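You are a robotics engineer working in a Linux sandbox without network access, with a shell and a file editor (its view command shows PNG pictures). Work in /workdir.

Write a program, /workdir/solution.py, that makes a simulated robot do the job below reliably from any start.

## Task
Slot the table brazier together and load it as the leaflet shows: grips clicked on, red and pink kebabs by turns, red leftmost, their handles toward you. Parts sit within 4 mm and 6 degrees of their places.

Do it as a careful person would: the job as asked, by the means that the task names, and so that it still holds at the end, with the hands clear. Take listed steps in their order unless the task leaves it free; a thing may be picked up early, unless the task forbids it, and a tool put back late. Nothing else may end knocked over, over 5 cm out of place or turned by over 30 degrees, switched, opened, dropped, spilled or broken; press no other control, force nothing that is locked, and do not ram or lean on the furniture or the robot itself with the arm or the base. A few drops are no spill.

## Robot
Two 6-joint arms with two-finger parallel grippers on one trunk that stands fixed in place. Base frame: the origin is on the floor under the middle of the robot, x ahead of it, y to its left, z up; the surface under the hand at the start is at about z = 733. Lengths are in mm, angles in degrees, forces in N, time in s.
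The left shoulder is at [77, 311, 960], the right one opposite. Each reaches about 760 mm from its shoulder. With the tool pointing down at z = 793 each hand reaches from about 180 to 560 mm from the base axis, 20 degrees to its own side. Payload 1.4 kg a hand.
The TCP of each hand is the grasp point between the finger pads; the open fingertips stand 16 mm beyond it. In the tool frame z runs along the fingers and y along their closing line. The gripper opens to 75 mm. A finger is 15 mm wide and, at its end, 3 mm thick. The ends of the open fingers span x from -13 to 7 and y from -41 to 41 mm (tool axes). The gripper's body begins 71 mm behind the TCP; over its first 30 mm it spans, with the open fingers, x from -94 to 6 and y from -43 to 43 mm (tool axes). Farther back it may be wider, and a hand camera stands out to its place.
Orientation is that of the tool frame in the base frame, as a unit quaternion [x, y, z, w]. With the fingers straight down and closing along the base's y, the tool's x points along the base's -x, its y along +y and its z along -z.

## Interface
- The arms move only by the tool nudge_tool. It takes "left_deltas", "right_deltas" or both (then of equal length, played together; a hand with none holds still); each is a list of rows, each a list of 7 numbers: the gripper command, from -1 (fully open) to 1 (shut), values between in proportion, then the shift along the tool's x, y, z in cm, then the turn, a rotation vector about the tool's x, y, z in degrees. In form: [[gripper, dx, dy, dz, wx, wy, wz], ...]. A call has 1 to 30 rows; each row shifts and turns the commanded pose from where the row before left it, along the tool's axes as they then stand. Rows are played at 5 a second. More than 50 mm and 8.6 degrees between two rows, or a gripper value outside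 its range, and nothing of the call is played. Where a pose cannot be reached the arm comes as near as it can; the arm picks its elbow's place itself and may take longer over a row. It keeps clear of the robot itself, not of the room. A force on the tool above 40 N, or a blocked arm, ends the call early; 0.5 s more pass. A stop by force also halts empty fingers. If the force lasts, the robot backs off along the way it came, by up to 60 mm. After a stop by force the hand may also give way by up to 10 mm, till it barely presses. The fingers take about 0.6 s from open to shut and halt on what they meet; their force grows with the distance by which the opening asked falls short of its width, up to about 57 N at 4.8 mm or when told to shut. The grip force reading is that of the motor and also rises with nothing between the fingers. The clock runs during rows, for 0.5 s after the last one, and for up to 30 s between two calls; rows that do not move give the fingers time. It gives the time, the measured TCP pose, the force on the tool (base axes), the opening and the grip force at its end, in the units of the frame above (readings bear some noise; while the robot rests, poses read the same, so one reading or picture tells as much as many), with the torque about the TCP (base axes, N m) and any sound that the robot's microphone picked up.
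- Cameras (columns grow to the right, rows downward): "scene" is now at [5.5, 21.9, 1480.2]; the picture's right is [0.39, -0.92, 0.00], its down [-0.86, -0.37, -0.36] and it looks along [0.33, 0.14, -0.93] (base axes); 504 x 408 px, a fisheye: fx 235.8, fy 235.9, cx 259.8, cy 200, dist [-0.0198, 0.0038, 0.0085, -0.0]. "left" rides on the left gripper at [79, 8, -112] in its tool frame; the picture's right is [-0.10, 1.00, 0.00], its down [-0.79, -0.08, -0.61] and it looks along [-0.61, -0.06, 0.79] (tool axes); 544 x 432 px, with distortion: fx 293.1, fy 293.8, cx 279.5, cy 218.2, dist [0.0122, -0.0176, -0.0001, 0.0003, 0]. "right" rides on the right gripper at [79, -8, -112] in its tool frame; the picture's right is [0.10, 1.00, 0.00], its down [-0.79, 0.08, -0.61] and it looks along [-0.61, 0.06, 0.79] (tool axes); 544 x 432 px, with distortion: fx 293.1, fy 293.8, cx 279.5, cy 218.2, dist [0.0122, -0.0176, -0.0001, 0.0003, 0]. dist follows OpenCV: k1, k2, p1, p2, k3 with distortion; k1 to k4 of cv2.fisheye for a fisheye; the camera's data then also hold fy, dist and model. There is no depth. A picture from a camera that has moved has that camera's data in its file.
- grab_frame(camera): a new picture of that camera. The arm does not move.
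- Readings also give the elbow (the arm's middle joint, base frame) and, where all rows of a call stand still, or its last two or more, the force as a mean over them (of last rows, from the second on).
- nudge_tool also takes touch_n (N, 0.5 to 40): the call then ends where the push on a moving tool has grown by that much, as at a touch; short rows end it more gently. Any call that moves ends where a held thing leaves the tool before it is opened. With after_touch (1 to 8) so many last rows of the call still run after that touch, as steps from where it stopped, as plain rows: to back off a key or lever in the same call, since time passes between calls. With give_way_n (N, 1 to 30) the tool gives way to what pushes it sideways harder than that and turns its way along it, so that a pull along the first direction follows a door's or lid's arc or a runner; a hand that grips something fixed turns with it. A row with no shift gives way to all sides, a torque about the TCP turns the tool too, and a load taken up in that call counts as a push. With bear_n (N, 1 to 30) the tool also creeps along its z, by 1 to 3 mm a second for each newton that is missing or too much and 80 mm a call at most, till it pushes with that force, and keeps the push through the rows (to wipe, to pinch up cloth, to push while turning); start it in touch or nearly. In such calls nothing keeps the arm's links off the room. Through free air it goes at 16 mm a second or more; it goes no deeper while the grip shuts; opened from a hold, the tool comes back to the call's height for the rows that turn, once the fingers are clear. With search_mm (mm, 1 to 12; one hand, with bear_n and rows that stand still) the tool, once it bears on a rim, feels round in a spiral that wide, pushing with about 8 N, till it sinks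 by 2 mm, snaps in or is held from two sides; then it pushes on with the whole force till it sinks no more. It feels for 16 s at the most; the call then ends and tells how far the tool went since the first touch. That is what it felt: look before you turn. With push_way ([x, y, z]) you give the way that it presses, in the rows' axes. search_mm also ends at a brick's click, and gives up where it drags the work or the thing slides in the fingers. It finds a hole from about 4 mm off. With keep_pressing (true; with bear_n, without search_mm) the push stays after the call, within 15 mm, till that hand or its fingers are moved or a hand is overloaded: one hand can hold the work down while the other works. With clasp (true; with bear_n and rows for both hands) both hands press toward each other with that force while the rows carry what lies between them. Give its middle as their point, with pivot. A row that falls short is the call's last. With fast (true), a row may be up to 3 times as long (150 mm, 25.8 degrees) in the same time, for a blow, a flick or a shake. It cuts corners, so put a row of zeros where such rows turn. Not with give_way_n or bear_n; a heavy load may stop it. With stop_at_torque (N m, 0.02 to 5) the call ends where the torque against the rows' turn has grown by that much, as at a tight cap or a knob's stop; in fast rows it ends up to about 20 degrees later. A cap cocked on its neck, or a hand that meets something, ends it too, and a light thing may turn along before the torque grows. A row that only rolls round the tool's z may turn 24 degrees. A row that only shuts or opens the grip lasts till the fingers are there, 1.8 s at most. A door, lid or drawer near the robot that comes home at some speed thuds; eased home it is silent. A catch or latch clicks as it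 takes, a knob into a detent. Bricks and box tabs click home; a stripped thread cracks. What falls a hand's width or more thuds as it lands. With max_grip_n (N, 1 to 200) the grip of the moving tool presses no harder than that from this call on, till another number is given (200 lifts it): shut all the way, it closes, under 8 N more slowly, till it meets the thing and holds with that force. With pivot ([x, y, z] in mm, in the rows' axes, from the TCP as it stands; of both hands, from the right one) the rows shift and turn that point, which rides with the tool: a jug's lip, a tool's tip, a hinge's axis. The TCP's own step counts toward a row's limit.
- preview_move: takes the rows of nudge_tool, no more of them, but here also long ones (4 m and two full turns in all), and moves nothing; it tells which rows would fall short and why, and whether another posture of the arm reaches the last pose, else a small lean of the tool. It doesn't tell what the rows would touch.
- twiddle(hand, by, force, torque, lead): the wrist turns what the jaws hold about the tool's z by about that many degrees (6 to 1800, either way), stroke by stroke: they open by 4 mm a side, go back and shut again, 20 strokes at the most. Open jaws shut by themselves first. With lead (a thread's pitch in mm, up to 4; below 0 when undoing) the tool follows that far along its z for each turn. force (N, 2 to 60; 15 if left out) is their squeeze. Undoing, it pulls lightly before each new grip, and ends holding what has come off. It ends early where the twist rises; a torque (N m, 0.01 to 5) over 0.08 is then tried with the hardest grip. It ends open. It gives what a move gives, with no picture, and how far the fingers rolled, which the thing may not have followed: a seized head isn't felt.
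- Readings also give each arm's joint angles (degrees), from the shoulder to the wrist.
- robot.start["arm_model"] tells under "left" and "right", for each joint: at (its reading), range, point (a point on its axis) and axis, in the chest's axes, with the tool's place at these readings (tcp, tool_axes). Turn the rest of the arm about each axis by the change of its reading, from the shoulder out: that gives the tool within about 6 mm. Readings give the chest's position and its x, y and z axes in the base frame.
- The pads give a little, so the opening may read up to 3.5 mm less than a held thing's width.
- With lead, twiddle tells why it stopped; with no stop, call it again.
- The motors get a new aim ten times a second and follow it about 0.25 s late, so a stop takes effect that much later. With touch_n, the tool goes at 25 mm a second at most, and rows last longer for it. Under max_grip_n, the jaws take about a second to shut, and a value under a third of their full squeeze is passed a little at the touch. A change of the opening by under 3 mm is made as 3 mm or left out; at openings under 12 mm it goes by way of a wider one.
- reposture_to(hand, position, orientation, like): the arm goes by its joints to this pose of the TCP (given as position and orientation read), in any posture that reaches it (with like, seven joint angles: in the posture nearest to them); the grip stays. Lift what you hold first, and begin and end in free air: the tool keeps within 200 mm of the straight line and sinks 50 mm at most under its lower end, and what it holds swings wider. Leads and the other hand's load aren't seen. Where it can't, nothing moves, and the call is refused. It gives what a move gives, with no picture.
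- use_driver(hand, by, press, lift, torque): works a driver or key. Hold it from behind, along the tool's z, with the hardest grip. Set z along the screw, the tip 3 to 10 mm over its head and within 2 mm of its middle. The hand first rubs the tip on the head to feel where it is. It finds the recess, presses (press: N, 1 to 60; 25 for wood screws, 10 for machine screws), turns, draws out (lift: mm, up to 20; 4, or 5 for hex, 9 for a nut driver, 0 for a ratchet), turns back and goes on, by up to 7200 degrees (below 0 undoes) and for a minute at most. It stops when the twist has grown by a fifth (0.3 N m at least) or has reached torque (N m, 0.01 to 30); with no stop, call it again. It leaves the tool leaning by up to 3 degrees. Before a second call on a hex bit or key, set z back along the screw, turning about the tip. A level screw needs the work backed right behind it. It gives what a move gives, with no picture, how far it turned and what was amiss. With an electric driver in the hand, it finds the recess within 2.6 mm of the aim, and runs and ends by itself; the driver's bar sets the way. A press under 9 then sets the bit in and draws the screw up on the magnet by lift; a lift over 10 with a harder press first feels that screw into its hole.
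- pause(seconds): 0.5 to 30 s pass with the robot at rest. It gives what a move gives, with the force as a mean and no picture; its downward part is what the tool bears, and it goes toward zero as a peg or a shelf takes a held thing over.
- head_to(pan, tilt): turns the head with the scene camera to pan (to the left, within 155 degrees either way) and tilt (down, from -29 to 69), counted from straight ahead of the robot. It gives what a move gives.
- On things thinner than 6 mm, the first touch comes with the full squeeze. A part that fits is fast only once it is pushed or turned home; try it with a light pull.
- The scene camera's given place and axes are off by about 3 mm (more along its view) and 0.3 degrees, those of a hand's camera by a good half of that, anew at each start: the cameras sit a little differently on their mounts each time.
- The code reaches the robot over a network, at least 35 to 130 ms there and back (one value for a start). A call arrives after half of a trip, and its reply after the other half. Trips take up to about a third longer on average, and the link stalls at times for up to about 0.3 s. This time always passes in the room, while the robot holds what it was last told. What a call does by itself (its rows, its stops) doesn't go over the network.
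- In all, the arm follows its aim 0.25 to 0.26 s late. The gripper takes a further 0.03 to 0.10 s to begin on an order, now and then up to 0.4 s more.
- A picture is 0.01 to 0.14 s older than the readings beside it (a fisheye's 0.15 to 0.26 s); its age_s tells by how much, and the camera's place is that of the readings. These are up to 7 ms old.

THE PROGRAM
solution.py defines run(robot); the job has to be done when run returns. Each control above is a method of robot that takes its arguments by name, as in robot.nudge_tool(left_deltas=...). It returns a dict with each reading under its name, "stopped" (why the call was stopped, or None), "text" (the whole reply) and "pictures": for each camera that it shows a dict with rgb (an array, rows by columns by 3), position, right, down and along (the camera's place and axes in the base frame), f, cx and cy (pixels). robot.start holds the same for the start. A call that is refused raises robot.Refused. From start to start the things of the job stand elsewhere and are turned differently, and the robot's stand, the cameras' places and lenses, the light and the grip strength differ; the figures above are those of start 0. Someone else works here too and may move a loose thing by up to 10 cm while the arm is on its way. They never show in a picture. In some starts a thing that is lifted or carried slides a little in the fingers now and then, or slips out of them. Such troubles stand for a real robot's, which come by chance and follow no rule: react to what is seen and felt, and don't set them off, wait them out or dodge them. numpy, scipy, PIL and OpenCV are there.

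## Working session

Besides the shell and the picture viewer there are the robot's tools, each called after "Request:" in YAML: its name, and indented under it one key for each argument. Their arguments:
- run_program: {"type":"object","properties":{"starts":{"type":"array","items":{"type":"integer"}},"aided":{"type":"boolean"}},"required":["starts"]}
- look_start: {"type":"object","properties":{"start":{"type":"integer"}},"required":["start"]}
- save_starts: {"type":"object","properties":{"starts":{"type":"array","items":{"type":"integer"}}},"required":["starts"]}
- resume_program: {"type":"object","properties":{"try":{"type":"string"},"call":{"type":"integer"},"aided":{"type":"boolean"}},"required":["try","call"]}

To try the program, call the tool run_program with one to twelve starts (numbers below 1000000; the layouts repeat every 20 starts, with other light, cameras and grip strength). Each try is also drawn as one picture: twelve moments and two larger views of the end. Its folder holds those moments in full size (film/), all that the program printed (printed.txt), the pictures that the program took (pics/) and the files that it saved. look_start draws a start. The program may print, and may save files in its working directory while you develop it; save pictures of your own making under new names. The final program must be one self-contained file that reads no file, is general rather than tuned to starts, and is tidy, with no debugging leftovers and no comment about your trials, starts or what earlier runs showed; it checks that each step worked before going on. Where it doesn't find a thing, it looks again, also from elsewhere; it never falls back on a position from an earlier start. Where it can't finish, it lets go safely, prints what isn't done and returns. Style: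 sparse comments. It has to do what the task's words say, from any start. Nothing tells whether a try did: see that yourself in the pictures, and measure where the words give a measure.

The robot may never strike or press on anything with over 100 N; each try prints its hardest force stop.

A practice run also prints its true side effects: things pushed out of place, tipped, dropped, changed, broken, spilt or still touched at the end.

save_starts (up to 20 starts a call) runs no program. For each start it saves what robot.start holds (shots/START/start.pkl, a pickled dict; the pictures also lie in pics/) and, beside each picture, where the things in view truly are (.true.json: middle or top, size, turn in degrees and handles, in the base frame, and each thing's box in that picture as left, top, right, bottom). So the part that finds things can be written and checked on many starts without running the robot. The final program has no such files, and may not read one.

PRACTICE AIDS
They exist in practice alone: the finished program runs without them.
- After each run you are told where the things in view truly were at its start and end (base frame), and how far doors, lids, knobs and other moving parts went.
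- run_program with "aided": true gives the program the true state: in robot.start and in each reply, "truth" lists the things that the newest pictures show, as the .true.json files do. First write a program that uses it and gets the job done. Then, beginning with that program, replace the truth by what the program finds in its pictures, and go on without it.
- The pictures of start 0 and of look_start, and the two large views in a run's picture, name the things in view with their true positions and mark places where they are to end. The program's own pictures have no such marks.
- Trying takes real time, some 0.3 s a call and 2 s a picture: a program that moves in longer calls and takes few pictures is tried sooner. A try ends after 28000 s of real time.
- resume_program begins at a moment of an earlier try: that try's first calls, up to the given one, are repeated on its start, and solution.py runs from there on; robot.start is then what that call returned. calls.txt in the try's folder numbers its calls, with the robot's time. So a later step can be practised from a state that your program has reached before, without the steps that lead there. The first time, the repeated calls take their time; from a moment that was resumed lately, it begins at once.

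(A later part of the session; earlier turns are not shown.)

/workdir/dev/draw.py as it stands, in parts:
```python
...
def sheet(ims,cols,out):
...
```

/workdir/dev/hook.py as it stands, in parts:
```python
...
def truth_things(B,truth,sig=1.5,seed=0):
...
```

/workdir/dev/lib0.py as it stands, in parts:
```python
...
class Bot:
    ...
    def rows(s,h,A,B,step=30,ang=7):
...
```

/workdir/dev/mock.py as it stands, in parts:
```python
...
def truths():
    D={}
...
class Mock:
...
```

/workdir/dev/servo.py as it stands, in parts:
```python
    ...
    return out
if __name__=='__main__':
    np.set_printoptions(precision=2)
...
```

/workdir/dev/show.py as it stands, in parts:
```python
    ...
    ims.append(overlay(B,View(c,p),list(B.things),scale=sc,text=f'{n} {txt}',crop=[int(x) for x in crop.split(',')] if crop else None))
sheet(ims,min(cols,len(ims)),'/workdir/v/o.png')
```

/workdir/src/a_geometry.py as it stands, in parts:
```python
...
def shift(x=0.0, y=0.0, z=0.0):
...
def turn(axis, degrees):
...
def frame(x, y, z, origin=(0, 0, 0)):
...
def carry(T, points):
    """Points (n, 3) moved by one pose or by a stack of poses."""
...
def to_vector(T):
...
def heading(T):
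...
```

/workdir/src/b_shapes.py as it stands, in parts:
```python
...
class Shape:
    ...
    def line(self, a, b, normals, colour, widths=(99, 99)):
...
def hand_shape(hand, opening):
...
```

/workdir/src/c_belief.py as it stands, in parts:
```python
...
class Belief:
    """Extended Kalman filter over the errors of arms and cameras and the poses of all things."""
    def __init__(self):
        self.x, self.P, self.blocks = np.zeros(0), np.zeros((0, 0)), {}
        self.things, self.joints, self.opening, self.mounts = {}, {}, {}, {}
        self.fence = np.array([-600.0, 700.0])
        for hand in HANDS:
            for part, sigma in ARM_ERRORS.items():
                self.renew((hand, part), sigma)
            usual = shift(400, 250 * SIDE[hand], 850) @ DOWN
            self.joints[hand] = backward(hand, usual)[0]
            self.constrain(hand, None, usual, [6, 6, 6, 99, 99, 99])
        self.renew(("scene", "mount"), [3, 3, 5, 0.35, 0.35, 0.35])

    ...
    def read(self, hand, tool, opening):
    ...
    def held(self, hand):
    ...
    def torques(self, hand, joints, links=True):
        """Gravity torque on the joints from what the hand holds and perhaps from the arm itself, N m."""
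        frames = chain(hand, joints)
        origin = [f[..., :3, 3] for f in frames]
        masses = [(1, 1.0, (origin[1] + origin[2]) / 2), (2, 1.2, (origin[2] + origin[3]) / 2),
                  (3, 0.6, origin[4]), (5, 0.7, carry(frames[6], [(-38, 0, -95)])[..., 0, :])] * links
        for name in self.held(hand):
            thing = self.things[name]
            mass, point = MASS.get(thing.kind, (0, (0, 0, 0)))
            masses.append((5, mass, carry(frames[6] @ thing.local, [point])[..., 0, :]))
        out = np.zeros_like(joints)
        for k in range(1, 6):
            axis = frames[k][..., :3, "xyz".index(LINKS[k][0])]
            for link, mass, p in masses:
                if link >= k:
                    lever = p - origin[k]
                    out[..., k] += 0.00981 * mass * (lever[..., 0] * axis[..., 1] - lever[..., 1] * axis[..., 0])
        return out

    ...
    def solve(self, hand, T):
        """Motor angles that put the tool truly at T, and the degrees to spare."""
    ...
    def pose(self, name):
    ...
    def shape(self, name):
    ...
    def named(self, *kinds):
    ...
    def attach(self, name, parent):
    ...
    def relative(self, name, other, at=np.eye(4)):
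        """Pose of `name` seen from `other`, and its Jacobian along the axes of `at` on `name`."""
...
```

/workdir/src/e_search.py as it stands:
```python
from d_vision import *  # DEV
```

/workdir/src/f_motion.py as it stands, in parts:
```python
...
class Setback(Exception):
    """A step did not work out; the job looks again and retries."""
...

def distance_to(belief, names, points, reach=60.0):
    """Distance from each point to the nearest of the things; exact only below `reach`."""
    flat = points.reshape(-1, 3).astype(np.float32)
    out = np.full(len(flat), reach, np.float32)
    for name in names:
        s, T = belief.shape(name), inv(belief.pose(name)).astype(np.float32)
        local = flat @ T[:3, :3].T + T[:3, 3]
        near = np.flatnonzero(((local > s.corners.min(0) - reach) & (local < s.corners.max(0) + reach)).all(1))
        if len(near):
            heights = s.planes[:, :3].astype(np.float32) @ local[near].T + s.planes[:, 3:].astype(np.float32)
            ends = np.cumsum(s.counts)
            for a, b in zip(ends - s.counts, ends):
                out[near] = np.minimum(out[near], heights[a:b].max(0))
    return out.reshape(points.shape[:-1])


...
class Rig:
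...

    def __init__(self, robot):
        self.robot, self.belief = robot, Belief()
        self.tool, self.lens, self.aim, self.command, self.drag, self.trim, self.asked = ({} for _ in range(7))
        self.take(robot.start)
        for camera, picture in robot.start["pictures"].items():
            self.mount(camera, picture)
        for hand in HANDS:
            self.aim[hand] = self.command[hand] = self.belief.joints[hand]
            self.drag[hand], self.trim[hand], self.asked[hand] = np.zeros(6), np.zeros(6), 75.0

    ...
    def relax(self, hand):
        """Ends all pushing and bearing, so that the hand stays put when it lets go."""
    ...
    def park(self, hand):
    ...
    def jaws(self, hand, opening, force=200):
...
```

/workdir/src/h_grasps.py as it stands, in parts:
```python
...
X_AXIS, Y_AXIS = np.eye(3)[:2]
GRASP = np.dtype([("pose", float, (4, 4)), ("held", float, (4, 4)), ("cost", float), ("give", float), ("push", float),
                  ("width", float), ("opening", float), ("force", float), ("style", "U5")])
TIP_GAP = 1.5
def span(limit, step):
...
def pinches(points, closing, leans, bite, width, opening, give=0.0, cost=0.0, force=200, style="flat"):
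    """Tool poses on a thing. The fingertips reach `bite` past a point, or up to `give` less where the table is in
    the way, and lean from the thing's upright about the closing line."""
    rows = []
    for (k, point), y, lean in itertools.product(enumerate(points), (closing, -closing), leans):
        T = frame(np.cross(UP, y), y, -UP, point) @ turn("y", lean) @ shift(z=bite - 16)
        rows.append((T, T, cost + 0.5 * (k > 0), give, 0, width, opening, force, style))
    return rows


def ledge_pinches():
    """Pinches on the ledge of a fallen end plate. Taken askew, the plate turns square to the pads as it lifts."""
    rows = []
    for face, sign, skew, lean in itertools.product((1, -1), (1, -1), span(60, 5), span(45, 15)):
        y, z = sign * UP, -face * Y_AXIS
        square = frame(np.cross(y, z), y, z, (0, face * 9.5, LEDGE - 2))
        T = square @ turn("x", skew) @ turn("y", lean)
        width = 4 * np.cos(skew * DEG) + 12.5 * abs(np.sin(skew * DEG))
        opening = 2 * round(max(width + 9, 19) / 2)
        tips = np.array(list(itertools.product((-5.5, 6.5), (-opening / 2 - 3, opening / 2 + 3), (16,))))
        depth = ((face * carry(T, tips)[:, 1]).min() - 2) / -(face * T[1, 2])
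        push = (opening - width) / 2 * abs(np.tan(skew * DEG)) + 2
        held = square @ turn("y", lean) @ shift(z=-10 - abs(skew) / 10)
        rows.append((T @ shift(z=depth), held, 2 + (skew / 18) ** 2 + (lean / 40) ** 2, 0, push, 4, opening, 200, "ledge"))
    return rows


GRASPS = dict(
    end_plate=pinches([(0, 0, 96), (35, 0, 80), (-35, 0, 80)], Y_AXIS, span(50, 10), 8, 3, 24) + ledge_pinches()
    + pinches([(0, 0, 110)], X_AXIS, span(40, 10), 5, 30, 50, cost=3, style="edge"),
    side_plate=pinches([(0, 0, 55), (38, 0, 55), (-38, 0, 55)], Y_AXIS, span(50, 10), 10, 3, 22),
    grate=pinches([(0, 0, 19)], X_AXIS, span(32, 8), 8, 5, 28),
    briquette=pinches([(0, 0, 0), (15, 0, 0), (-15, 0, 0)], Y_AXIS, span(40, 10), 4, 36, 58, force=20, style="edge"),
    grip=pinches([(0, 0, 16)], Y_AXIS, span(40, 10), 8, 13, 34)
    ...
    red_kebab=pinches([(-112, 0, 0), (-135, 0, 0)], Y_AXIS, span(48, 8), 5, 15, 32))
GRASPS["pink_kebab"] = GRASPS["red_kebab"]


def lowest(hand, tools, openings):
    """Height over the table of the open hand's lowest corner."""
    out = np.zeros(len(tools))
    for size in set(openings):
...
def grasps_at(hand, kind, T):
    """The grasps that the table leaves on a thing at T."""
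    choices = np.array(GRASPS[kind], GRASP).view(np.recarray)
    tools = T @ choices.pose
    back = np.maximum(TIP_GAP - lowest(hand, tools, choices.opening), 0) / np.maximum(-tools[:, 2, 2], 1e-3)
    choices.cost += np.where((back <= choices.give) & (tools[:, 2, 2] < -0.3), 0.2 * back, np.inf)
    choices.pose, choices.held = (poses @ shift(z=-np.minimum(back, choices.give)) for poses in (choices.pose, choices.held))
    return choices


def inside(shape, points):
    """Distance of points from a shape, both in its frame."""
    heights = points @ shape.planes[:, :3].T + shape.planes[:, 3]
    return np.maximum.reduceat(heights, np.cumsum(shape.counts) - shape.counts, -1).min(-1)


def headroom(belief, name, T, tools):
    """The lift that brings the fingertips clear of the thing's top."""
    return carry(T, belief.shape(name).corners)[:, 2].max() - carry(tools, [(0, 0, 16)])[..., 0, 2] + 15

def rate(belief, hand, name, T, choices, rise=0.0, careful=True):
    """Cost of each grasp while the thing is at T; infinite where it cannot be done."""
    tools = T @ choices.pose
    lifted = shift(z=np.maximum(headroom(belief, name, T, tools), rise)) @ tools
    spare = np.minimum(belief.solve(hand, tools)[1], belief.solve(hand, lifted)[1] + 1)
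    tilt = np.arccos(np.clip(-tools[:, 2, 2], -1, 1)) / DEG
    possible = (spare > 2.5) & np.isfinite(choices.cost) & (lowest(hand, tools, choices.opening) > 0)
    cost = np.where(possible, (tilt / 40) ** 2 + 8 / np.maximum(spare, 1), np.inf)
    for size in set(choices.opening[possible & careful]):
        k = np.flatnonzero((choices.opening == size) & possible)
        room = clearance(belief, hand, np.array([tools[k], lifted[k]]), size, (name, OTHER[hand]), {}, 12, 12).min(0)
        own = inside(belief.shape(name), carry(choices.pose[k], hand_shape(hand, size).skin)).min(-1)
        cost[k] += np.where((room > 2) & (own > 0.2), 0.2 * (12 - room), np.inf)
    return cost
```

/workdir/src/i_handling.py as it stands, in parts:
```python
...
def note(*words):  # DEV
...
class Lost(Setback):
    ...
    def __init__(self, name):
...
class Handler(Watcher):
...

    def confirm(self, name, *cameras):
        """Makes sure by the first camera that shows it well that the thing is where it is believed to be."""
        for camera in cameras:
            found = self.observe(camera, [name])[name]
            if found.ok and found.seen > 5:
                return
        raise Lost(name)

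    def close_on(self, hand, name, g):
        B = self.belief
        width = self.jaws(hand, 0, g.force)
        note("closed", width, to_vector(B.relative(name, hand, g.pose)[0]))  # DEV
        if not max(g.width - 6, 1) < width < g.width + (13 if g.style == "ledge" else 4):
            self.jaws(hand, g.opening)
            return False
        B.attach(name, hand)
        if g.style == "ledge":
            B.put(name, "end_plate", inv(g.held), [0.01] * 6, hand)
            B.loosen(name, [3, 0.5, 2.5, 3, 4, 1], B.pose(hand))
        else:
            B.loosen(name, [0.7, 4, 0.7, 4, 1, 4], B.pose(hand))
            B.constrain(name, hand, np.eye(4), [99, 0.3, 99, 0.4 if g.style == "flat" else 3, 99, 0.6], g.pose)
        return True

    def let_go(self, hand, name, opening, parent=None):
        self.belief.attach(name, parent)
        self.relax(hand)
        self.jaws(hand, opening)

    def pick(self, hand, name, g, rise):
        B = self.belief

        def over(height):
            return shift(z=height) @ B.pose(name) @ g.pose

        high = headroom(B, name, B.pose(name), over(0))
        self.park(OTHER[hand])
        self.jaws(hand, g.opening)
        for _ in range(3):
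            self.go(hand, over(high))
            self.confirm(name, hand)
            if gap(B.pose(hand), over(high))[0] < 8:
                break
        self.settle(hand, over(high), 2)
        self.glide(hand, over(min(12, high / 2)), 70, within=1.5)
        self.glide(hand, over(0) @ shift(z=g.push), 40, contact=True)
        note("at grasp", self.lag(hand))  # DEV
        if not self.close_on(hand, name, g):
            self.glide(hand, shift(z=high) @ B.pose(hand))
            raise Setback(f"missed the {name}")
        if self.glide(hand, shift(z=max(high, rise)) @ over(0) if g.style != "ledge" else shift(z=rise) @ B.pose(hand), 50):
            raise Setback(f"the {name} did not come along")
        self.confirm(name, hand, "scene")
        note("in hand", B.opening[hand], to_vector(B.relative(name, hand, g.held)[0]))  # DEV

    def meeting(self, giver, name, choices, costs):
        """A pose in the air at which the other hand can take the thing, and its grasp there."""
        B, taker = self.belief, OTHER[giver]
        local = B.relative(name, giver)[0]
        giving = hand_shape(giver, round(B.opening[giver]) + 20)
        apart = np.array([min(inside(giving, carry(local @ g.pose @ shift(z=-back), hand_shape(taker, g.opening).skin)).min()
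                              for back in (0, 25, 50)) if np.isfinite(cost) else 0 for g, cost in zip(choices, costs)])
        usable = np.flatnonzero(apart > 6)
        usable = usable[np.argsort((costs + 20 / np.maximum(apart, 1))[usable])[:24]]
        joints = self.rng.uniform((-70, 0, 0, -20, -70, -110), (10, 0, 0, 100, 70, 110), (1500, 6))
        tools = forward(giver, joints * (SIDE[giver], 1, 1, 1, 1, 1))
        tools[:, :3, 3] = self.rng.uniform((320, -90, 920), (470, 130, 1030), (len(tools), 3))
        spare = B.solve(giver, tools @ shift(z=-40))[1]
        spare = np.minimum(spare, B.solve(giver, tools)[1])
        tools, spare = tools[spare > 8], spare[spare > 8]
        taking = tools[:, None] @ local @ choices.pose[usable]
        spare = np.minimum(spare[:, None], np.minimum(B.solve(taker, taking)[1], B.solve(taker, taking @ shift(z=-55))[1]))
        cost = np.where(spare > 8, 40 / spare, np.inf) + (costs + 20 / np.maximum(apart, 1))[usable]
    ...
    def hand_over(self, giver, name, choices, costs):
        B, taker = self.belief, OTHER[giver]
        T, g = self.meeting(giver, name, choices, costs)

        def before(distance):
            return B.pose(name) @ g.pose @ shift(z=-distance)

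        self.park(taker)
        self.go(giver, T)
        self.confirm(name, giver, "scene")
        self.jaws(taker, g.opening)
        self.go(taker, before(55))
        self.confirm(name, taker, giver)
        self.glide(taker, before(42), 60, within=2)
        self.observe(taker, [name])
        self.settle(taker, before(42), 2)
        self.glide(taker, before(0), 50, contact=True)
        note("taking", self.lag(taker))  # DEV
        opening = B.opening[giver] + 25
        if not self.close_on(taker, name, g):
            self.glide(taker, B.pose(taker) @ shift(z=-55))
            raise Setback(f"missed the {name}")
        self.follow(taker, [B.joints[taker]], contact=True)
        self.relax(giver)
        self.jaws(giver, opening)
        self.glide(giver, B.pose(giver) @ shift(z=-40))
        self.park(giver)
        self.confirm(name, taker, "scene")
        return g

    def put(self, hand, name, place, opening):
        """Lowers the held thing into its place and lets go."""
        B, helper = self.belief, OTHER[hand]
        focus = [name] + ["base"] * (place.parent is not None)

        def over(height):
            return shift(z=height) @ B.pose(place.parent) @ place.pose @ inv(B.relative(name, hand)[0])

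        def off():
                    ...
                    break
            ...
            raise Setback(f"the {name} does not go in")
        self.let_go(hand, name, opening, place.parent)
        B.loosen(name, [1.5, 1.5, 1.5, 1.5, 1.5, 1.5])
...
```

View /workdir/runs/017_start19/film.png

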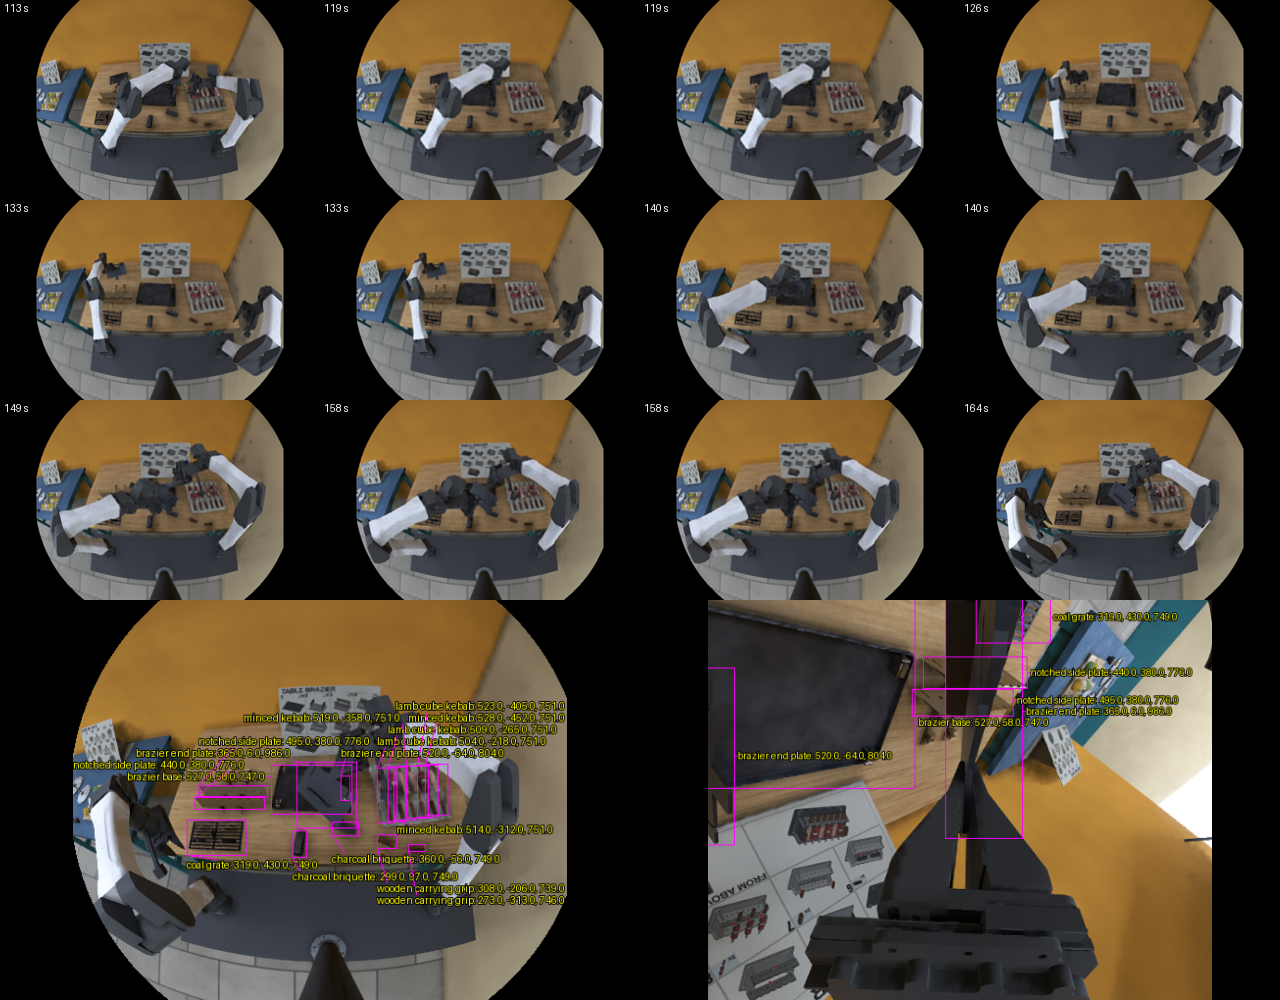

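```bash
cd /workdir; python3 - <<'E'
import re
def sub(f,a,b,n=1):
    s=open(f).read(); assert a in s,(f,a); open(f,'w').write(s.replace(a,b,n))
h='src/h_grasps.py'
sub(h,''' + ledge_pinches()
    + pinches([(0, 0, 110)], X_AXIS, span(40, 10), 5, 30, 50, cost=3, style="edge"),''',''' + ledge_pinches(),''')
sub(h,'''    spare = np.minimum(belief.solve(hand, tools)[1], belief.solve(hand, lifted)[1] + 1)
''','''    spare = np.minimum(belief.solve(hand, tools @ shift(z=choices.push))[1],
                       belief.solve(hand, lifted @ shift(z=choices.push))[1] + 1)
''')
sub(h,'''    lifted = shift(z=np.maximum(headroom(belief, name, T, tools), rise)) @ tools''','''    lifted = shift(z=np.maximum(headroom(belief, name, T, tools), np.maximum(choices.lift, rise))) @ tools''')
sub(h,'''("width", float), ("opening", float), ("force", float), ("style", "U5")])''','''("lift", float), ("width", float), ("opening", float), ("force", float), ("style", "U5")])''')
sub(h,"give, 0, width, opening, force, style))","give, 0, 40, width, opening, force, style))")
sub(h,'''        rows.append((T @ shift(z=depth), held, 2 + (skew / 18) ** 2 + (lean / 40) ** 2, 0, push, 4, opening, 200, "ledge"))''',
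'''        cost = 2 + (skew / 18) ** 2 + (lean / 40) ** 2
        rows.append((T @ shift(z=depth), held, cost, 0, push, 75, 4, opening, 200, "ledge"))''')
sub(h,'''GRASPS["pink_kebab"] = GRASPS["red_kebab"]
''','''GRASPS["pink_kebab"] = GRASPS["red_kebab"]


def grasps(kind):
    return np.array(GRASPS[kind], GRASP).view(np.recarray)
''')
sub(h,"    choices = np.array(GRASPS[kind], GRASP).view(np.recarray)\n    tools","    choices = grasps(kind)\n    tools")
sub(h,"briquette=pinches([(0, 0, 0), (15, 0, 0), (-15, 0, 0)], Y_AXIS, span(40, 10)","briquette=pinches([(0, 0, 0), (22, 0, 0), (-22, 0, 0)], Y_AXIS, span(60, 10)")
c='src/c_belief.py'
sub(c,'''        self.fence = np.array''','''        self.pressing = dict.fromkeys(HANDS, 0.0)
        self.fence = np.array''')
sub(c,'''        for name in self.held(hand):
            thing = self.things[name]
            mass, point''','''        masses.append((5, -self.pressing[hand] / 9.81, carry(frames[6], [(0, 0, 10)])[..., 0, :]))
        for name in self.held(hand):
            thing = self.things[name]
            mass, point''')
sub(c,"Gravity torque on the joints from what the hand holds and perhaps from the arm itself, N m.","Torque on the joints from pressing down, from what the hand holds and perhaps from the arm itself, N m.")
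i='src/i_handling.py'
sub(i,"def pick(self, hand, name, g, rise):","def pick(self, hand, name, g):")
sub(i,'''shift(z=max(high, rise)) @ over(0) if g.style != "ledge" else shift(z=rise) @ B.pose(hand), 50)''','''shift(z=max(high, g.lift)) @ (B.pose(hand) if g.style == "ledge" else over(0)), 50)''')
sub(i,'''        B.attach(name, hand)
        if g.style''','''        B.attach(name, hand)
        self.grasp[hand] = g
        if g.style''')
sub(i,'''    def confirm(self''','''    def __init__(self, robot):
        super().__init__(robot)
        self.grasp = {}

    def confirm(self''')
sub(i,'''    def meeting(self, giver, name, choices, costs):
        """A pose in the air at which the other hand can take the thing, and its grasp there."""
        B, taker = self.belief, OTHER[giver]
        local = B.relative(name, giver)[0]
        giving = hand_shape(giver, round(B.opening[giver]) + 20)
''','''    def meeting(self, giver, name, choices, costs):
        """A pose in the air at which the other hand can take the thing, and its grasp there."""
        B, taker = self.belief, OTHER[giver]
        local = B.relative(name, giver)[0]
        giving = hand_shape(giver, self.grasp[giver].opening)
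''')
sub(i,"        opening = B.opening[giver] + 25\n","")
sub(i,"self.jaws(giver, opening)","self.jaws(giver, self.grasp[giver].opening)")
sub(i,"def put(self, hand, name, place, opening):","def put(self, hand, name, place):")
sub(i,"self.let_go(hand, name, opening, place.parent)","self.let_go(hand, name, place.parent)")
sub(i,'''    def let_go(self, hand, name, opening, parent=None):
        self.belief.attach(name, parent)
        self.relax(hand)
        self.jaws(hand, opening)''','''    def let_go(self, hand, name, parent=None):
        self.belief.attach(name, parent)
        self.relax(hand)
        self.jaws(hand, self.grasp[hand].opening)''')
E
cat dev/draw.py | head -60; cat dev/exp_plate1.py; grep -n "brazier base" truths.txt | awk '{print NR-1, $0}' | cut -c1-110
```

```text
import sys; sys.path.insert(0,'/workdir/src')
from d_vision import *
def overlay(belief,view,names=None,scale=2,gamma=.7,text='',crop=None):
    names=names or list(belief.things)+([view.camera] if view.camera in HANDS else [])
    im=cv2.resize(view.rgb[:,:,::-1],None,fx=scale,fy=scale,interpolation=cv2.INTER_CUBIC)
    im=(255*(np.clip(im,0,255)/255.)**gamma).astype('u1')
    E=visible_edges(belief,view,names)
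    if E is not None:
        for p,c in zip(E.uv,E.contrast):
            cv2.circle(im,tuple(np.round(((p+.5)*scale-.5)*16).astype(int)),int(12+3*scale),(0,255,0) if norm(c) else (255,255,0),-1,cv2.LINE_AA,4)
    if view.camera in HANDS: im=np.ascontiguousarray(im[::-1,::-1])
    if crop is not None: im=np.ascontiguousarray(im[int(crop[1]*scale):int(crop[3]*scale),int(crop[0]*scale):int(crop[2]*scale)])
    for i,t in enumerate(text.split('\n')): cv2.putText(im,t,(5,16+16*i),0,.5,(0,0,0),3); cv2.putText(im,t,(5,16+16*i),0,.5,(0,255,255),1)
    return im
def sheet(ims,cols,out):
    H=max(i.shape[0] for i in ims);W=max(i.shape[1] for i in ims)
    ims=[np.pad(i,((0,H-i.shape[0]),(0,W-i.shape[1]),(0,0))) for i in ims]
    while len(ims)%cols: ims.append(np.zeros_like(ims[0]))
    cv2.imwrite(out,np.vstack([np.hstack(ims[i:i+cols]) for i in range(0,len(ims),cols)]))
def tool_of(d,h):
    T=shift(*d[h+'_position']); T[:3,:3]=Rotation.from_quat(d[h+'_orientation']).as_matrix(); return T
def feed(B,d):
    for h in HANDS: B.read(h,tool_of(d,h),d[h+'_grip_width'])
def mounts(B,d):
    for c,p in d['pictures'].items():
        C=frame(p['right'],p['down'],p['along'],p['position']); U,_,V=np.linalg.svd(C[:3,:3]); C[:3,:3]=U@V
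        if c in HANDS:
            C=inv(tool_of(d,c))@C; C[:3,3]=CAMERA_PLACE[c]
        B.mounts[c]=C
KIND={'brazier base':'base','brazier end plate':'end_plate','notched side plate':'side_plate','coal grate':'grate','charcoal briquette':'briquette','wooden carrying grip':'grip','lamb cube kebab':'red_kebab','minced kebab':'pink_kebab'}
def true_pose(t):
    k=KIND[t['name']]; T=shift(*t['centre'])@turn('z',t['yaw'])@turn('x',t['tilt'])
    if 'kebab' in k: T=T@turn('z',90)
    return k,T@shift(*-SHAPES[k].middle)
import sys; sys.path[:0]=['/workdir/src','/workdir/dev']
from h_grasps import *
from hook import *
watch(Watcher)
def tr(R,key):
    return [(t['centre'],t['yaw'],t['tilt']) for t in R.robot.truth if key in t['name']]
def run(robot):
    R=Watcher(Recorder(robot)); restore(R,'011_start19',31); B=R.belief; h='left'
    name='end_plate1'; G=[g for g in grasps('end_plate') if g.style=='flat']
    seats=[shift(a*END_X,0,FLOOR)@turn('z',b) for a in (1,-1) for b in (90,-90)]
    seats=sorted(seats,key=lambda S:(B.pose('base')@S)[1,3])[:2]
    c0=rate(B,h,name,B.pose(name),G,50); cs=np.array([rate(B,h,name,B.pose('base')@S,G,50) for S in seats])+c0+[g.cost for g in G]
    i,k=np.unravel_index(cs.argmin(),cs.shape); g,S=G[k],seats[i]; log(cs.min(),to_vector(g.T))
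    R.jaws(h,g.opening)
    T=lambda z=0:shift(z=z)@B.pose(name)@g.T
    up=headroom(B,name,B.pose(name),T())
    R.go(h,T(up)); log('at standoff',to_vector(inv(T(up))@B.pose(h)),state(R,h))
    R.observe(h,[name]); log('err',to_vector(inv(T(up))@B.pose(h)),B.spread(name,h,g.T))
    R.settle(h,T(up)); log('err',to_vector(inv(T(up))@B.pose(h)))
    R.glide(h,T(),60); log('at grasp',to_vector(inv(T())@B.pose(h)),state(R,h))
    R.observe(h,[name]); log('err',to_vector(inv(T())@B.pose(h)),B.spread(name,h,g.T))
    R.jaws(h,0); log('closed',to_vector(inv(T())@B.pose(h)),state(R,h))
    B.attach(name,h); B.loosen(name,[.5,3,.5,3,1,3],B.pose(h)); B.constrain(name,h,np.eye(4),[99,.3,99,.4,99,.6],g.T)
    A=shift(z=50)@B.pose(h); R.glide(h,A,60); log('lifted',to_vector(inv(A)@B.pose(h)),state(R,h))
    R.observe(h,[name]); log('inhand',to_vector(B.relative(name,h,g.T)[0]),B.spread(name,h,g.T))
    T=lambda z=0:shift(z=z)@B.pose('base')@S@inv(B.relative(name,h)[0])
    err=lambda z:(to_vector(inv(shift(z=z)@S)@B.relative(name,'base')[0]),B.spread(name,'base'))
    R.go(h,T(50)); log('above',*err(50),state(R,h))
    R.observe(h,[name,'base']); log('own',*err(50))
    B.loosen(name,[1,.3,1,.3,1,.3],B.pose(h))
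    R.aim_camera('right',carry(B.pose('base')@S,[(0,0,40)]),[name,'base'],B.relative(name,'base')[1],(200,320))
    R.observe('right',[name,'base']); log('helper',*err(50))
    R.glide(h,T(31),60,within=.7); log('near',*err(31),state(R,h))
    R.observe('right',[name,'base']); R.observe(h,[name,'base']); log('both',*err(31))
    R.settle(h,T(31),.7); log('near',*err(31),state(R,h))
    for z in (17,5,0,-3,-6,-9):
        R.glide(h,T(z),40,contact=True); log('z',z,*err(0),state(R,h))
    R.observe('right',[name,'base']); log('helper',*err(0))
    R.glide(h,T(-1),40,contact=True); log('back',*err(0),state(R,h))
    B.attach(name,'base'); B.loosen(name,[1,1,1,2,.5,.5])
    R.jaws(h,g.opening); log('open',state(R,h))
    R.glide(h,shift(z=60)@B.pose(h),80); R.observe('right',[name,'base']); R.observe(h,[name,'base']); log('after',*err(0)); log(tr(R,'end plate'),tr(R,'base'))
    R.park('right'); checkpoint(R,'plate 1')
0 2:   brazier base [517.0, 102.0, 747.0] [300.0, 205.0, 29.0] -98.0 0 [733.0, 762.0] 
1 19:   brazier base [561.0, -34.0, 747.0] [300.0, 205.0, 29.0] 95.0 0 [733.0, 762.0] 
2 36:   brazier base [454.0, 22.0, 747.0] [300.0, 205.0, 29.0] -91.0 0 [733.0, 762.0] 
3 53:   brazier base [513.0, 92.0, 747.0] [300.0, 205.0, 29.0] -85.0 0 [733.0, 762.0] 
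4 70:   brazier base [465.0, 123.0, 747.0] [300.0, 205.0, 29.0] -91.0 0 [733.0, 762.0] 
5 87:   brazier base [483.0, -2.0, 747.0] [300.0, 205.0, 29.0] -91.0 0 [733.0, 762.0] 
6 104:   brazier base [488.0, 82.0, 747.0] [300.0, 205.0, 29.0] -91.0 0 [733.0, 762.0] 
7 121:   brazier base [487.0, 194.0, 747.0] [300.0, 205.0, 29.0] -178.0 0 [733.0, 762.0] 
8 138:   brazier base [519.0, 0.0, 747.0] [300.0, 205.0, 29.0] -78.0 0 [733.0, 762.0] 
9 155:   brazier base [524.0, 94.0, 747.0] [300.0, 205.0, 29.0] 172.0 0 [733.0, 762.0] 
10 172:   brazier base [439.0, 113.0, 747.0] [300.0, 205.0, 29.0] -93.0 0 [733.0, 762.0] 
11 189:   brazier base [528.0, 110.0, 747.0] [300.0, 205.0, 29.0] -85.0 0 [733.0, 762.0] 
12 206:   brazier base [473.0, -1.0, 747.0] [300.0, 205.0, 29.0] 86.0 0 [733.0, 762.0] 
13 223:   brazier base [493.0, 84.0, 747.0] [300.0, 205.0, 29.0] -91.0 0 [733.0, 762.0] 
14 240:   brazier base [507.0, 110.0, 747.0] [300.0, 205.0, 29.0] -88.0 0 [733.0, 762.0] 
15 257:   brazier base [516.0, 77.0, 747.0] [300.0, 205.0, 29.0] -172.0 0 [733.0, 762.0] 
16 274:   brazier base [531.0, 50.0, 747.0] [300.0, 205.0, 29.0] -94.0 0 [733.0, 762.0] 
17 291:   brazier base [491.0, 90.0, 747.0] [300.0, 205.0, 29.0] -86.0 0 [733.0, 762.0] 
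18 308:   brazier base [562.0, 18.0, 747.0] [300.0, 205.0, 29.0] -91.0 0 [733.0, 762.0] 
19 325:   brazier base [527.0, 58.0, 747.0] [300.0, 205.0, 29.0] -93.0 0 [733.0, 762.0] 
```

```bash
cd /workdir; cat > src/j_job.py <<'E'
from i_handling import *  # DEV


# ---------------------------------------------------------------- job

def stage(kind, spots, rise, entry, turns=(0, 180), tight=True):
    """One picture of the leaflet. The spots are in the frame of the base, whose x points to the robot's left."""
    return SimpleNamespace(kind=kind, spots=spots, rise=rise, entry=entry, turns=turns, tight=tight)


def notches(xs):
    return [shift(x, 0, FLOOR + SIDE_RISE + NOTCH + 1) @ turn("z", -90) for x in xs]


STAGES = [
    stage("end_plate", [shift(x, 0, FLOOR) @ turn("z", 90) for x in (END_X, -END_X)], 55, 20),
    stage("side_plate", [shift(0, y, FLOOR + SIDE_RISE) for y in (SIDE_Y, -SIDE_Y)], 95, 65),
    stage("grate", [shift(0, 0, FLOOR + LEDGE)], 100, 70),
    stage("briquette", [shift(x, 0, FLOOR + LEDGE + 19.6) for x in (68, -68)], 90, 10),
    stage("grip", [shift(x, 0, FLOOR + TAB_TOP - 16) @ turn("z", 90) for x in (END_X, -END_X)], 50, 16),
    stage("red_kebab", notches(NOTCHES[1::2]), 45, 8, (0,)),
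    stage("pink_kebab", notches(NOTCHES[0::2]), 45, 8, (0,))]
PASSING = 6.0


class Job(Handler):
    """Works through the leaflet."""

    def __init__(self, robot):
        super().__init__(robot)
        self.placed = {}

    def places(self, stage):
        facing = turn("z", 0 if heading(self.belief.pose("base")) > 0 else 180)
        taken = [place.spot for place in self.placed.values()]
        return [SimpleNamespace(parent="base", pose=facing @ spot @ turn("z", angle), spot=(stage.kind, k),
                                rise=stage.rise, entry=stage.entry, tight=stage.tight)
                for k, spot in enumerate(stage.spots) for angle in stage.turns if (stage.kind, k) not in taken]

    def seat_costs(self, hand, name, places, choices):
        B = self.belief
        costs = np.full((len(places), len(choices)), np.inf)
        fit_for_it = choices.style != "ledge"
        for row, place in zip(costs, places):
            if fit_for_it.any():
                row[fit_for_it] = rate(B, hand, name, B.pose("base") @ place.pose, choices[fit_for_it], place.rise)
        return costs

    def onward_costs(self, name, places):
        """For each hand and grasp: the cost of seating the thing, and of doing so or else passing it on."""
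        choices = grasps(self.belief.things[name].kind)
        direct = {hand: self.seat_costs(hand, name, places, choices).min(0) for hand in HANDS}
        passed = {hand: np.where(choices.style == "ledge", np.inf, 2 * PASSING + direct[OTHER[hand]].min())
                  for hand in HANDS}
        return direct, {hand: np.minimum(direct[hand], passed[hand]) + choices.cost for hand in HANDS}

    def choose(self, kind, places):
        """The hand, thing and grasp that begin the easiest way to one of the places."""
        B, options = self.belief, []
        names = [name for name in B.named(kind) if name not in self.placed]
        direct, onward = self.onward_costs(names[0], places)
        for name, hand in itertools.product(names, HANDS):
            choices = grasps_at(hand, kind, B.pose(name))
            first = rate(B, hand, name, B.pose(name), choices) + choices.cost
            options += [(cost + seat, True, hand, name, g) for cost, seat, g in zip(first, direct[hand], choices)]
            options += [(cost + PASSING, False, hand, name, g) for cost, g in zip(first, choices)]
        best, choice = np.inf, None
        for cost, final, hand, name, g in sorted(options, key=lambda option: option[0]):
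            if not final and cost + onward[OTHER[hand]].min() < best:
                cost += taking_costs(hand, g.opening, inv(g.held), grasps(kind), onward[OTHER[hand]]).min()
            elif not final:
                continue
            if cost < best:
                best, choice = cost, (hand, name, g)
        if choice is None:
            raise Setback(f"no way to take the {kind} to its place")
        note("choose", choice[:2], choice[2].style, to_vector(choice[2].pose), round(best, 1))  # DEV
        return choice

    def advance(self, stage):
        """Makes the next move of a stage: a pick, a pass or a put."""
        B, places = self.belief, self.places(stage)
        holding = [(hand, name) for hand in HANDS for name in B.held(hand)]
        if not holding:
            return self.pick(*self.choose(stage.kind, places))
        hand, name = holding[0]
        actual = np.array([self.grasp[hand]], GRASP).view(np.recarray)
        actual.pose[0] = inv(B.relative(name, hand)[0])
        costs = self.seat_costs(hand, name, places, actual)[:, 0]
        if not np.isfinite(costs.min()):
            return self.hand_over(hand, name, grasps(stage.kind), self.onward_costs(name, places)[1][OTHER[hand]])
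        place = places[costs.argmin()]
        note("put", name, hand, place.spot, costs.round(1))  # DEV
        self.put(hand, name, place)
        self.placed[name] = place
E
python3 - <<'E'
def sub(f,a,b,n=1):
    s=open(f).read(); assert a in s,(f,a); open(f,'w').write(s.replace(a,b,n))
i='/workdir/src/i_handling.py'
s=open(i).read()
a=s.index("        giving = hand_shape(giver"); b=s.index("        joints = self.rng.uniform((-70")
s=s[:a]+'''        costs = taking_costs(giver, self.grasp[giver].opening, local, choices, costs)
        usable = [k for k in np.argsort(costs)[:24] if np.isfinite(costs[k])]
'''+s[b:]
s=s.replace("(costs + 20 / np.maximum(apart, 1))[usable]","costs[usable]")
open(i,'w').write(s)
open('/workdir/src/h_grasps.py','a').write('''

def taking_costs(giver, opening, local, choices, costs):
    """Adds to the costs of the other hand's grasps for nearness to a hand that holds the thing at `local`."""
    costs = np.array(costs)
    for size in set(choices.opening[np.isfinite(costs)]):
        k = np.flatnonzero((choices.opening == size) & np.isfinite(costs))
        tools = local @ choices.pose[k] @ shift(z=[[0], [-25], [-50]])
        points = carry(tools, hand_shape(OTHER[giver], size).skin)
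        apart = inside(hand_shape(giver, opening), points).min((0, 2))
        costs[k] += np.where(apart > 6, 20 / np.maximum(apart, 1), np.inf)
    return costs
''')
sub('/workdir/src/h_grasps.py','''def inside(shape, points):
    """Distance of points from a shape, both in its frame."""
    heights = points @ shape.planes[:, :3].T + shape.planes[:, 3]
    return np.maximum.reduceat(heights, np.cumsum(shape.counts) - shape.counts, -1).min(-1)


''','')
sub('/workdir/src/f_motion.py','''def distance_to(belief''','''def inside(shape, points):
    """Distance of points from a shape, both in its frame."""
    planes, ends = shape.planes.astype(np.float32), np.cumsum(shape.counts)
    flat = points.reshape(-1, 3).T.astype(np.float32)
    heights = [(planes[a:b, :3] @ flat + planes[a:b, 3:]).max(0) for a, b in zip(ends - shape.counts, ends)]
    return np.min(heights, 0).reshape(points.shape[:-1])


def distance_to(belief''')
sub('/workdir/src/f_motion.py','''            heights = s.planes[:, :3].astype(np.float32) @ local[near].T + s.planes[:, 3:].astype(np.float32)
            ends = np.cumsum(s.counts)
            for a, b in zip(ends - s.counts, ends):
                out[near] = np.minimum(out[near], heights[a:b].max(0))
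''','''            out[near] = np.minimum(out[near], inside(s, local[near]))
''')
E
cat > dev/t9.py <<'E'
# whole job on the kinematic mock
from mock import *
import i_handling,j_job
from j_job import *
D=truths(); V='-v' in sys.argv
class Fake(Job):
    def observe(s,c,focus=(),extra=3): s.pics+=1; return {n:SimpleNamespace(ok=True,seen=99,quality=1,step=0) for n in focus}
    def close_on(s,hand,name,g):
        s.robot.w[hand]=g.width; s.asked[hand]=g.width; s.grasp[hand]=g; s.belief.put(name,s.belief.things[name].kind,inv(g.held),[.1]*6,hand); s.story+=hand[0].upper(); return True
    def lead(s,hand,j): return j*0
    def aim_camera(s,*a,**k): return False
    def let_go(s,hand,name,parent=None):
        Job.let_go(s,hand,name,parent); s.belief.things[name].local=s._place.pose; s.story+=f'{s._place.spot[1]} '
    def put(s,hand,name,place): s._place=place; Job.put(s,hand,name,place)
if V: i_handling.note=j_job.note=lambda *a:print('   ',*a) if a[0] in('choose','put') else None
for s in [int(a) for a in sys.argv[1:] if a[0]!='-']:
    R=Fake(Mock(s)); B=R.belief; truth_things(B,D[s]); R.pics=0; R.story=''; t=time.time()
    if s in(7,9,15) or '-b' in sys.argv: B.things['base'].local=shift(480,60,TABLE)@turn('z',90)
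    try:
        for k in HANDS: R.park(k)
        for st in STAGES:
            R.story+='| '; k=0
            while R.places(st):
                R.advance(st); k+=1; assert k<14,'loop'
    except Exception as e: R.story+=f' !!{e!r}'
    print(s,B.pose('base')[:2,3],R.story,f'calls {R.robot.n} pics {R.pics} {time.time()-t:.0f}s',flush=True)
E
cd dev; python3 t9.py 19 -v
```

```text
    choose ('left', 'end_plate1') flat [  2.7   0.  103.5 177.3   0.  -31.3] 1.7
    put end_plate1 left ('end_plate', 0) [0.5 inf inf inf]
    choose ('left', 'end_plate2') ledge [  0.   22.   38.8 115.    0.    0. ] 12.1
    put end_plate2 right ('end_plate', 1) [inf 0.5]
    choose ('left', 'side_plate1') flat [  1.    0.   60.9 179.3   0.  -15.7] 1.1
    put side_plate1 left ('side_plate', 0) [0.8 inf inf inf]
19 [527.  58.] | L0 LR1 | L0  !!Setback('no way to take the side_plate to its place') calls 64 pics 19 3s
```

```bash
cd /workdir/dev; (python3 t9.py -b 0 1 2 3 4 5 6 7 8 9 > ../v/a.txt &  python3 t9.py -b 10 11 12 13 14 15 16 17 18 19 > ../v/b.txt; wait); cat ../v/a.txt ../v/b.txt
```

```text
0 [480.  60.] | LR1 LRL0 | L0 L1 | L0 | L0 L1 | R1 R0 | R0 R1 R2 | R0 R1 R2  calls 266 pics 87 18s
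1 [480.  60.] | L0 LR1 | L !!Setback('no way there') calls 60 pics 16 5s
2 [480.  60.] | L0 LR1 | L0 L1 | L0 | L0 L1 | R1 RL0 | R0 R1 R2 | R0 R1 R2  calls 251 pics 83 16s
3 [480.  60.] | L0 LR1 | L0 L1 | L0 | L0 R1 | R1 L0 | R0 R1 R2 | R0 R1 R2  calls 258 pics 79 16s
4 [480.  60.] | L0 LR1 | L0 L1 | L0 | L0 R1 | R1 R0 | R0 L1 L2 | R0 R1 R2  calls 252 pics 79 19s
5 [480.  60.] | L0 LR1 | L0 L1 | L0 | L0 L1 | R1 RL0 | R0 R1 R2 | R0 R1 R2  calls 271 pics 83 19s
6 [480.  60.] | L0 LR1 | L0 L1 | L0 | L0 R1 | L0 RL1 | R0 R1 R2 | R0 R1 R2  calls 263 pics 83 18s
7 [480.  60.] | L0 L1 | L0 L1 | L0 | L0 L1 | R1 L0 | R0 R1 L2 | R0 R1 R2  calls 245 pics 75 16s
8 [480.  60.] | L0 LR1 | L0 L1 | L0 | L0 L1 | R0 R1 | R0 R1 R2 | R0 R1 R2  calls 246 pics 79 16s
9 [480.  60.] | L0 LR1 | L0 L1 | L0 | L0  !!Setback('no way to take the briquette to its place') calls 106 pics 34 6s
10 [480.  60.] | L0 L1 | L0 L1 | L0 | L0 R1 | L0 R1 | R0 R1 L2 | R0 R1 R2  calls 263 pics 75 16s
11 [480.  60.] | L0 LR1 | L0 L1 | L0 | L0 L1 | L0  !!Setback('no way to take the grip to its place') calls 147 pics 44 10s
12 [480.  60.] | L0 LR1 | L0 L1 | L0 | L0 L1 | R1 RL0 | R0 R1 R2 | R0 R1 R2  calls 253 pics 83 17s
13 [480.  60.] | L0 LR1 | L0 L1 | L0 | L0 L1 | L0 R1 | R0 R1 R2 | R0 R1 R2  calls 261 pics 79 16s
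14 [480.  60.] | L0 LR1 | L0 L1 | L0 | L0 L1 | R1 R !!Setback('no way to pass the grip2 over') calls 139 pics 46 12s
15 [480.  60.] | L0 LR1 | L0 L1 | L0 | L0 R1 | R1 L0 | R0 R1 R2 | R0 R1 R2  calls 258 pics 79 16s
16 [480.  60.] | LR1 LRL0 | L0 L1 | L0 | L0  !!Setback('no way to take the briquette to its place') calls 136 pics 42 9s
17 [480.  60.] | LR1 LRL0 | L0 L1 | L0 | L0 LRL1 | L0 R1 | R0 R1 L2 | R0 R1 R2  calls 295 pics 95 21s
18 [480.  60.] | LR1  !!Setback('no way to take the end_plate to its place') calls 26 pics 9 2s
19 [480.  60.] | L0 LR1 | L0 L1 | L0 | L0  !!Setback('no way to take the briquette to its place') calls 114 pics 34 8s
```

```bash
cd /workdir/dev; cat > plan2d.py <<'E'
from mock import *
def draw_top(B,text='',extra=(),sc=.42):
    W,H=int(1300*sc),int(720*sc); im=np.full((H,W,3),235,'u1')
    px=lambda P:np.c_[(680-P[:,1])*sc,(880-P[:,0])*sc].round().astype('i4')
    for y in range(-600,700,100): cv2.line(im,*px(np.array([[0,y],[900,y]])),(215,215,215))
    for x in range(200,900,100): cv2.line(im,*px(np.array([[x,-700],[x,700]])),(215,215,215))
    col=dict(base=(90,90,90),rack=(120,180,220),tray=(255,255,255),grip=(30,80,160),briquette=(0,0,0),end_plate=(200,80,0),side_plate=(0,160,200),grate=(60,120,60),leaflet=(200,200,255))
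    for n in sorted(B.things,key=lambda n:B.pose(n)[2,3]):
        for p,_ in B.shape(n).solids: cv2.fillPoly(im,[cv2.convexHull(px(carry(B.pose(n),p)))],col.get(B.things[n].kind,(80,80,220)))
    for T in extra: cv2.polylines(im,[cv2.convexHull(px(carry(T,SHAPES['base'].corners)))],True,(0,0,255))
    cv2.putText(im,text,(5,16),0,.6,(0,0,0),2); return im
if __name__=='__main__':
    D=truths(); ims=[]
    for s in map(int,sys.argv[1:]):
        B=Belief(); truth_things(B,D[s]); ims.append(draw_top(B,str(s)))
    sheet(ims,3,'/workdir/v/o.png')
E
python3 plan2d.py 7 9 15 1 18 19 16 11 8
cat > t10.py <<'E'
from mock import *
from j_job import *
R=Job(Mock(19)); B=R.belief; B.put('x','side_plate',shift(0,0,0),[1]*6); B.put('g','grate',shift(0,0,0),[1]*6)
for kind,name,pose,rise in (('side_plate','x',shift(0,-65,39),95),('grate','g',shift(0,0,44),100)):
  print(kind); G=grasps(kind)
  for x in range(600,439,-20):
    row=[]
    for y in range(200,-61,-30):
        c=[min((rate(B,h,name,shift(x,y,TABLE)@turn('z',90)@pose@turn('z',a),G,rise,False)+G.cost).min() for a in (0,180)) for h in HANDS]
        row.append('%4.1f/%-4.1f'%tuple(c))
    print(x,' '.join(row))
E
python3 t10.py
```

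```text
side_plate
600  inf/inf   inf/inf   inf/inf   inf/inf   inf/inf   inf/inf   inf/inf   inf/inf   inf/inf 
580  inf/inf   inf/inf   inf/inf   inf/inf   inf/inf   inf/inf   inf/inf   inf/inf   inf/inf 
560  inf/inf   inf/inf   inf/inf   inf/inf   inf/inf   inf/inf   inf/inf   inf/inf   inf/inf 
540  inf/inf   inf/inf   inf/inf   inf/inf   inf/inf   inf/inf   inf/inf   inf/inf   inf/inf 
520  inf/inf   3.7/inf   2.7/inf   2.3/inf   2.0/inf   2.2/4.2   2.5/3.0   2.9/2.7   3.6/2.3 
500  2.4/inf   2.1/inf   1.7/inf   1.5/inf   1.5/inf   1.6/3.3   1.9/2.5   2.3/2.1   2.9/1.7 
480  1.4/inf   1.2/inf   1.1/inf   1.0/inf   1.1/2.6   1.3/2.3   1.6/1.9   1.8/1.8   2.1/1.4 
460  0.9/inf   0.8/inf   0.8/inf   0.8/2.4   0.9/1.9   1.1/1.8   1.3/1.5   1.4/1.3   1.8/1.3 
440  0.6/inf   0.6/inf   0.6/2.3   0.7/1.9   0.9/1.8   1.0/1.3   1.0/1.3   1.3/1.1   1.3/1.0 
grate
600  0.6/inf   0.7/inf   0.8/inf   0.8/inf   0.9/inf   inf/inf   inf/inf   inf/inf   inf/inf 
580  0.6/inf   0.6/inf   0.6/inf   0.7/inf   0.8/inf   0.9/inf   inf/inf   inf/inf   inf/0.9 
560  0.5/inf   0.6/inf   0.6/inf   0.6/inf   0.7/inf   0.8/inf   0.9/inf   inf/0.9   inf/0.8 
540  0.4/inf   0.5/inf   0.5/inf   0.6/inf   0.6/inf   0.6/inf   0.8/1.0   0.9/0.8   inf/0.7 
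520  0.4/inf   0.4/inf   0.4/inf   0.5/inf   0.6/inf   0.6/1.1   0.7/0.9   0.8/0.7   0.9/0.6 
500  0.4/inf   0.4/inf   0.4/inf   0.4/inf   0.5/inf   0.6/0.9   0.6/0.7   0.7/0.6   0.9/0.6 
480  0.4/inf   0.4/inf   0.4/inf   0.4/inf   0.4/1.0   0.5/0.8   0.6/0.6   0.6/0.6   0.7/0.5 
460  0.3/inf   0.3/inf   0.4/inf   0.4/inf   0.4/0.9   0.4/0.7   0.5/0.6   0.6/0.5   0.7/0.5 
440  0.3/inf   0.3/inf   0.3/inf   0.4/1.0   0.4/0.8   0.4/0.6   0.4/0.5   0.5/0.5   0.6/0.4 
```

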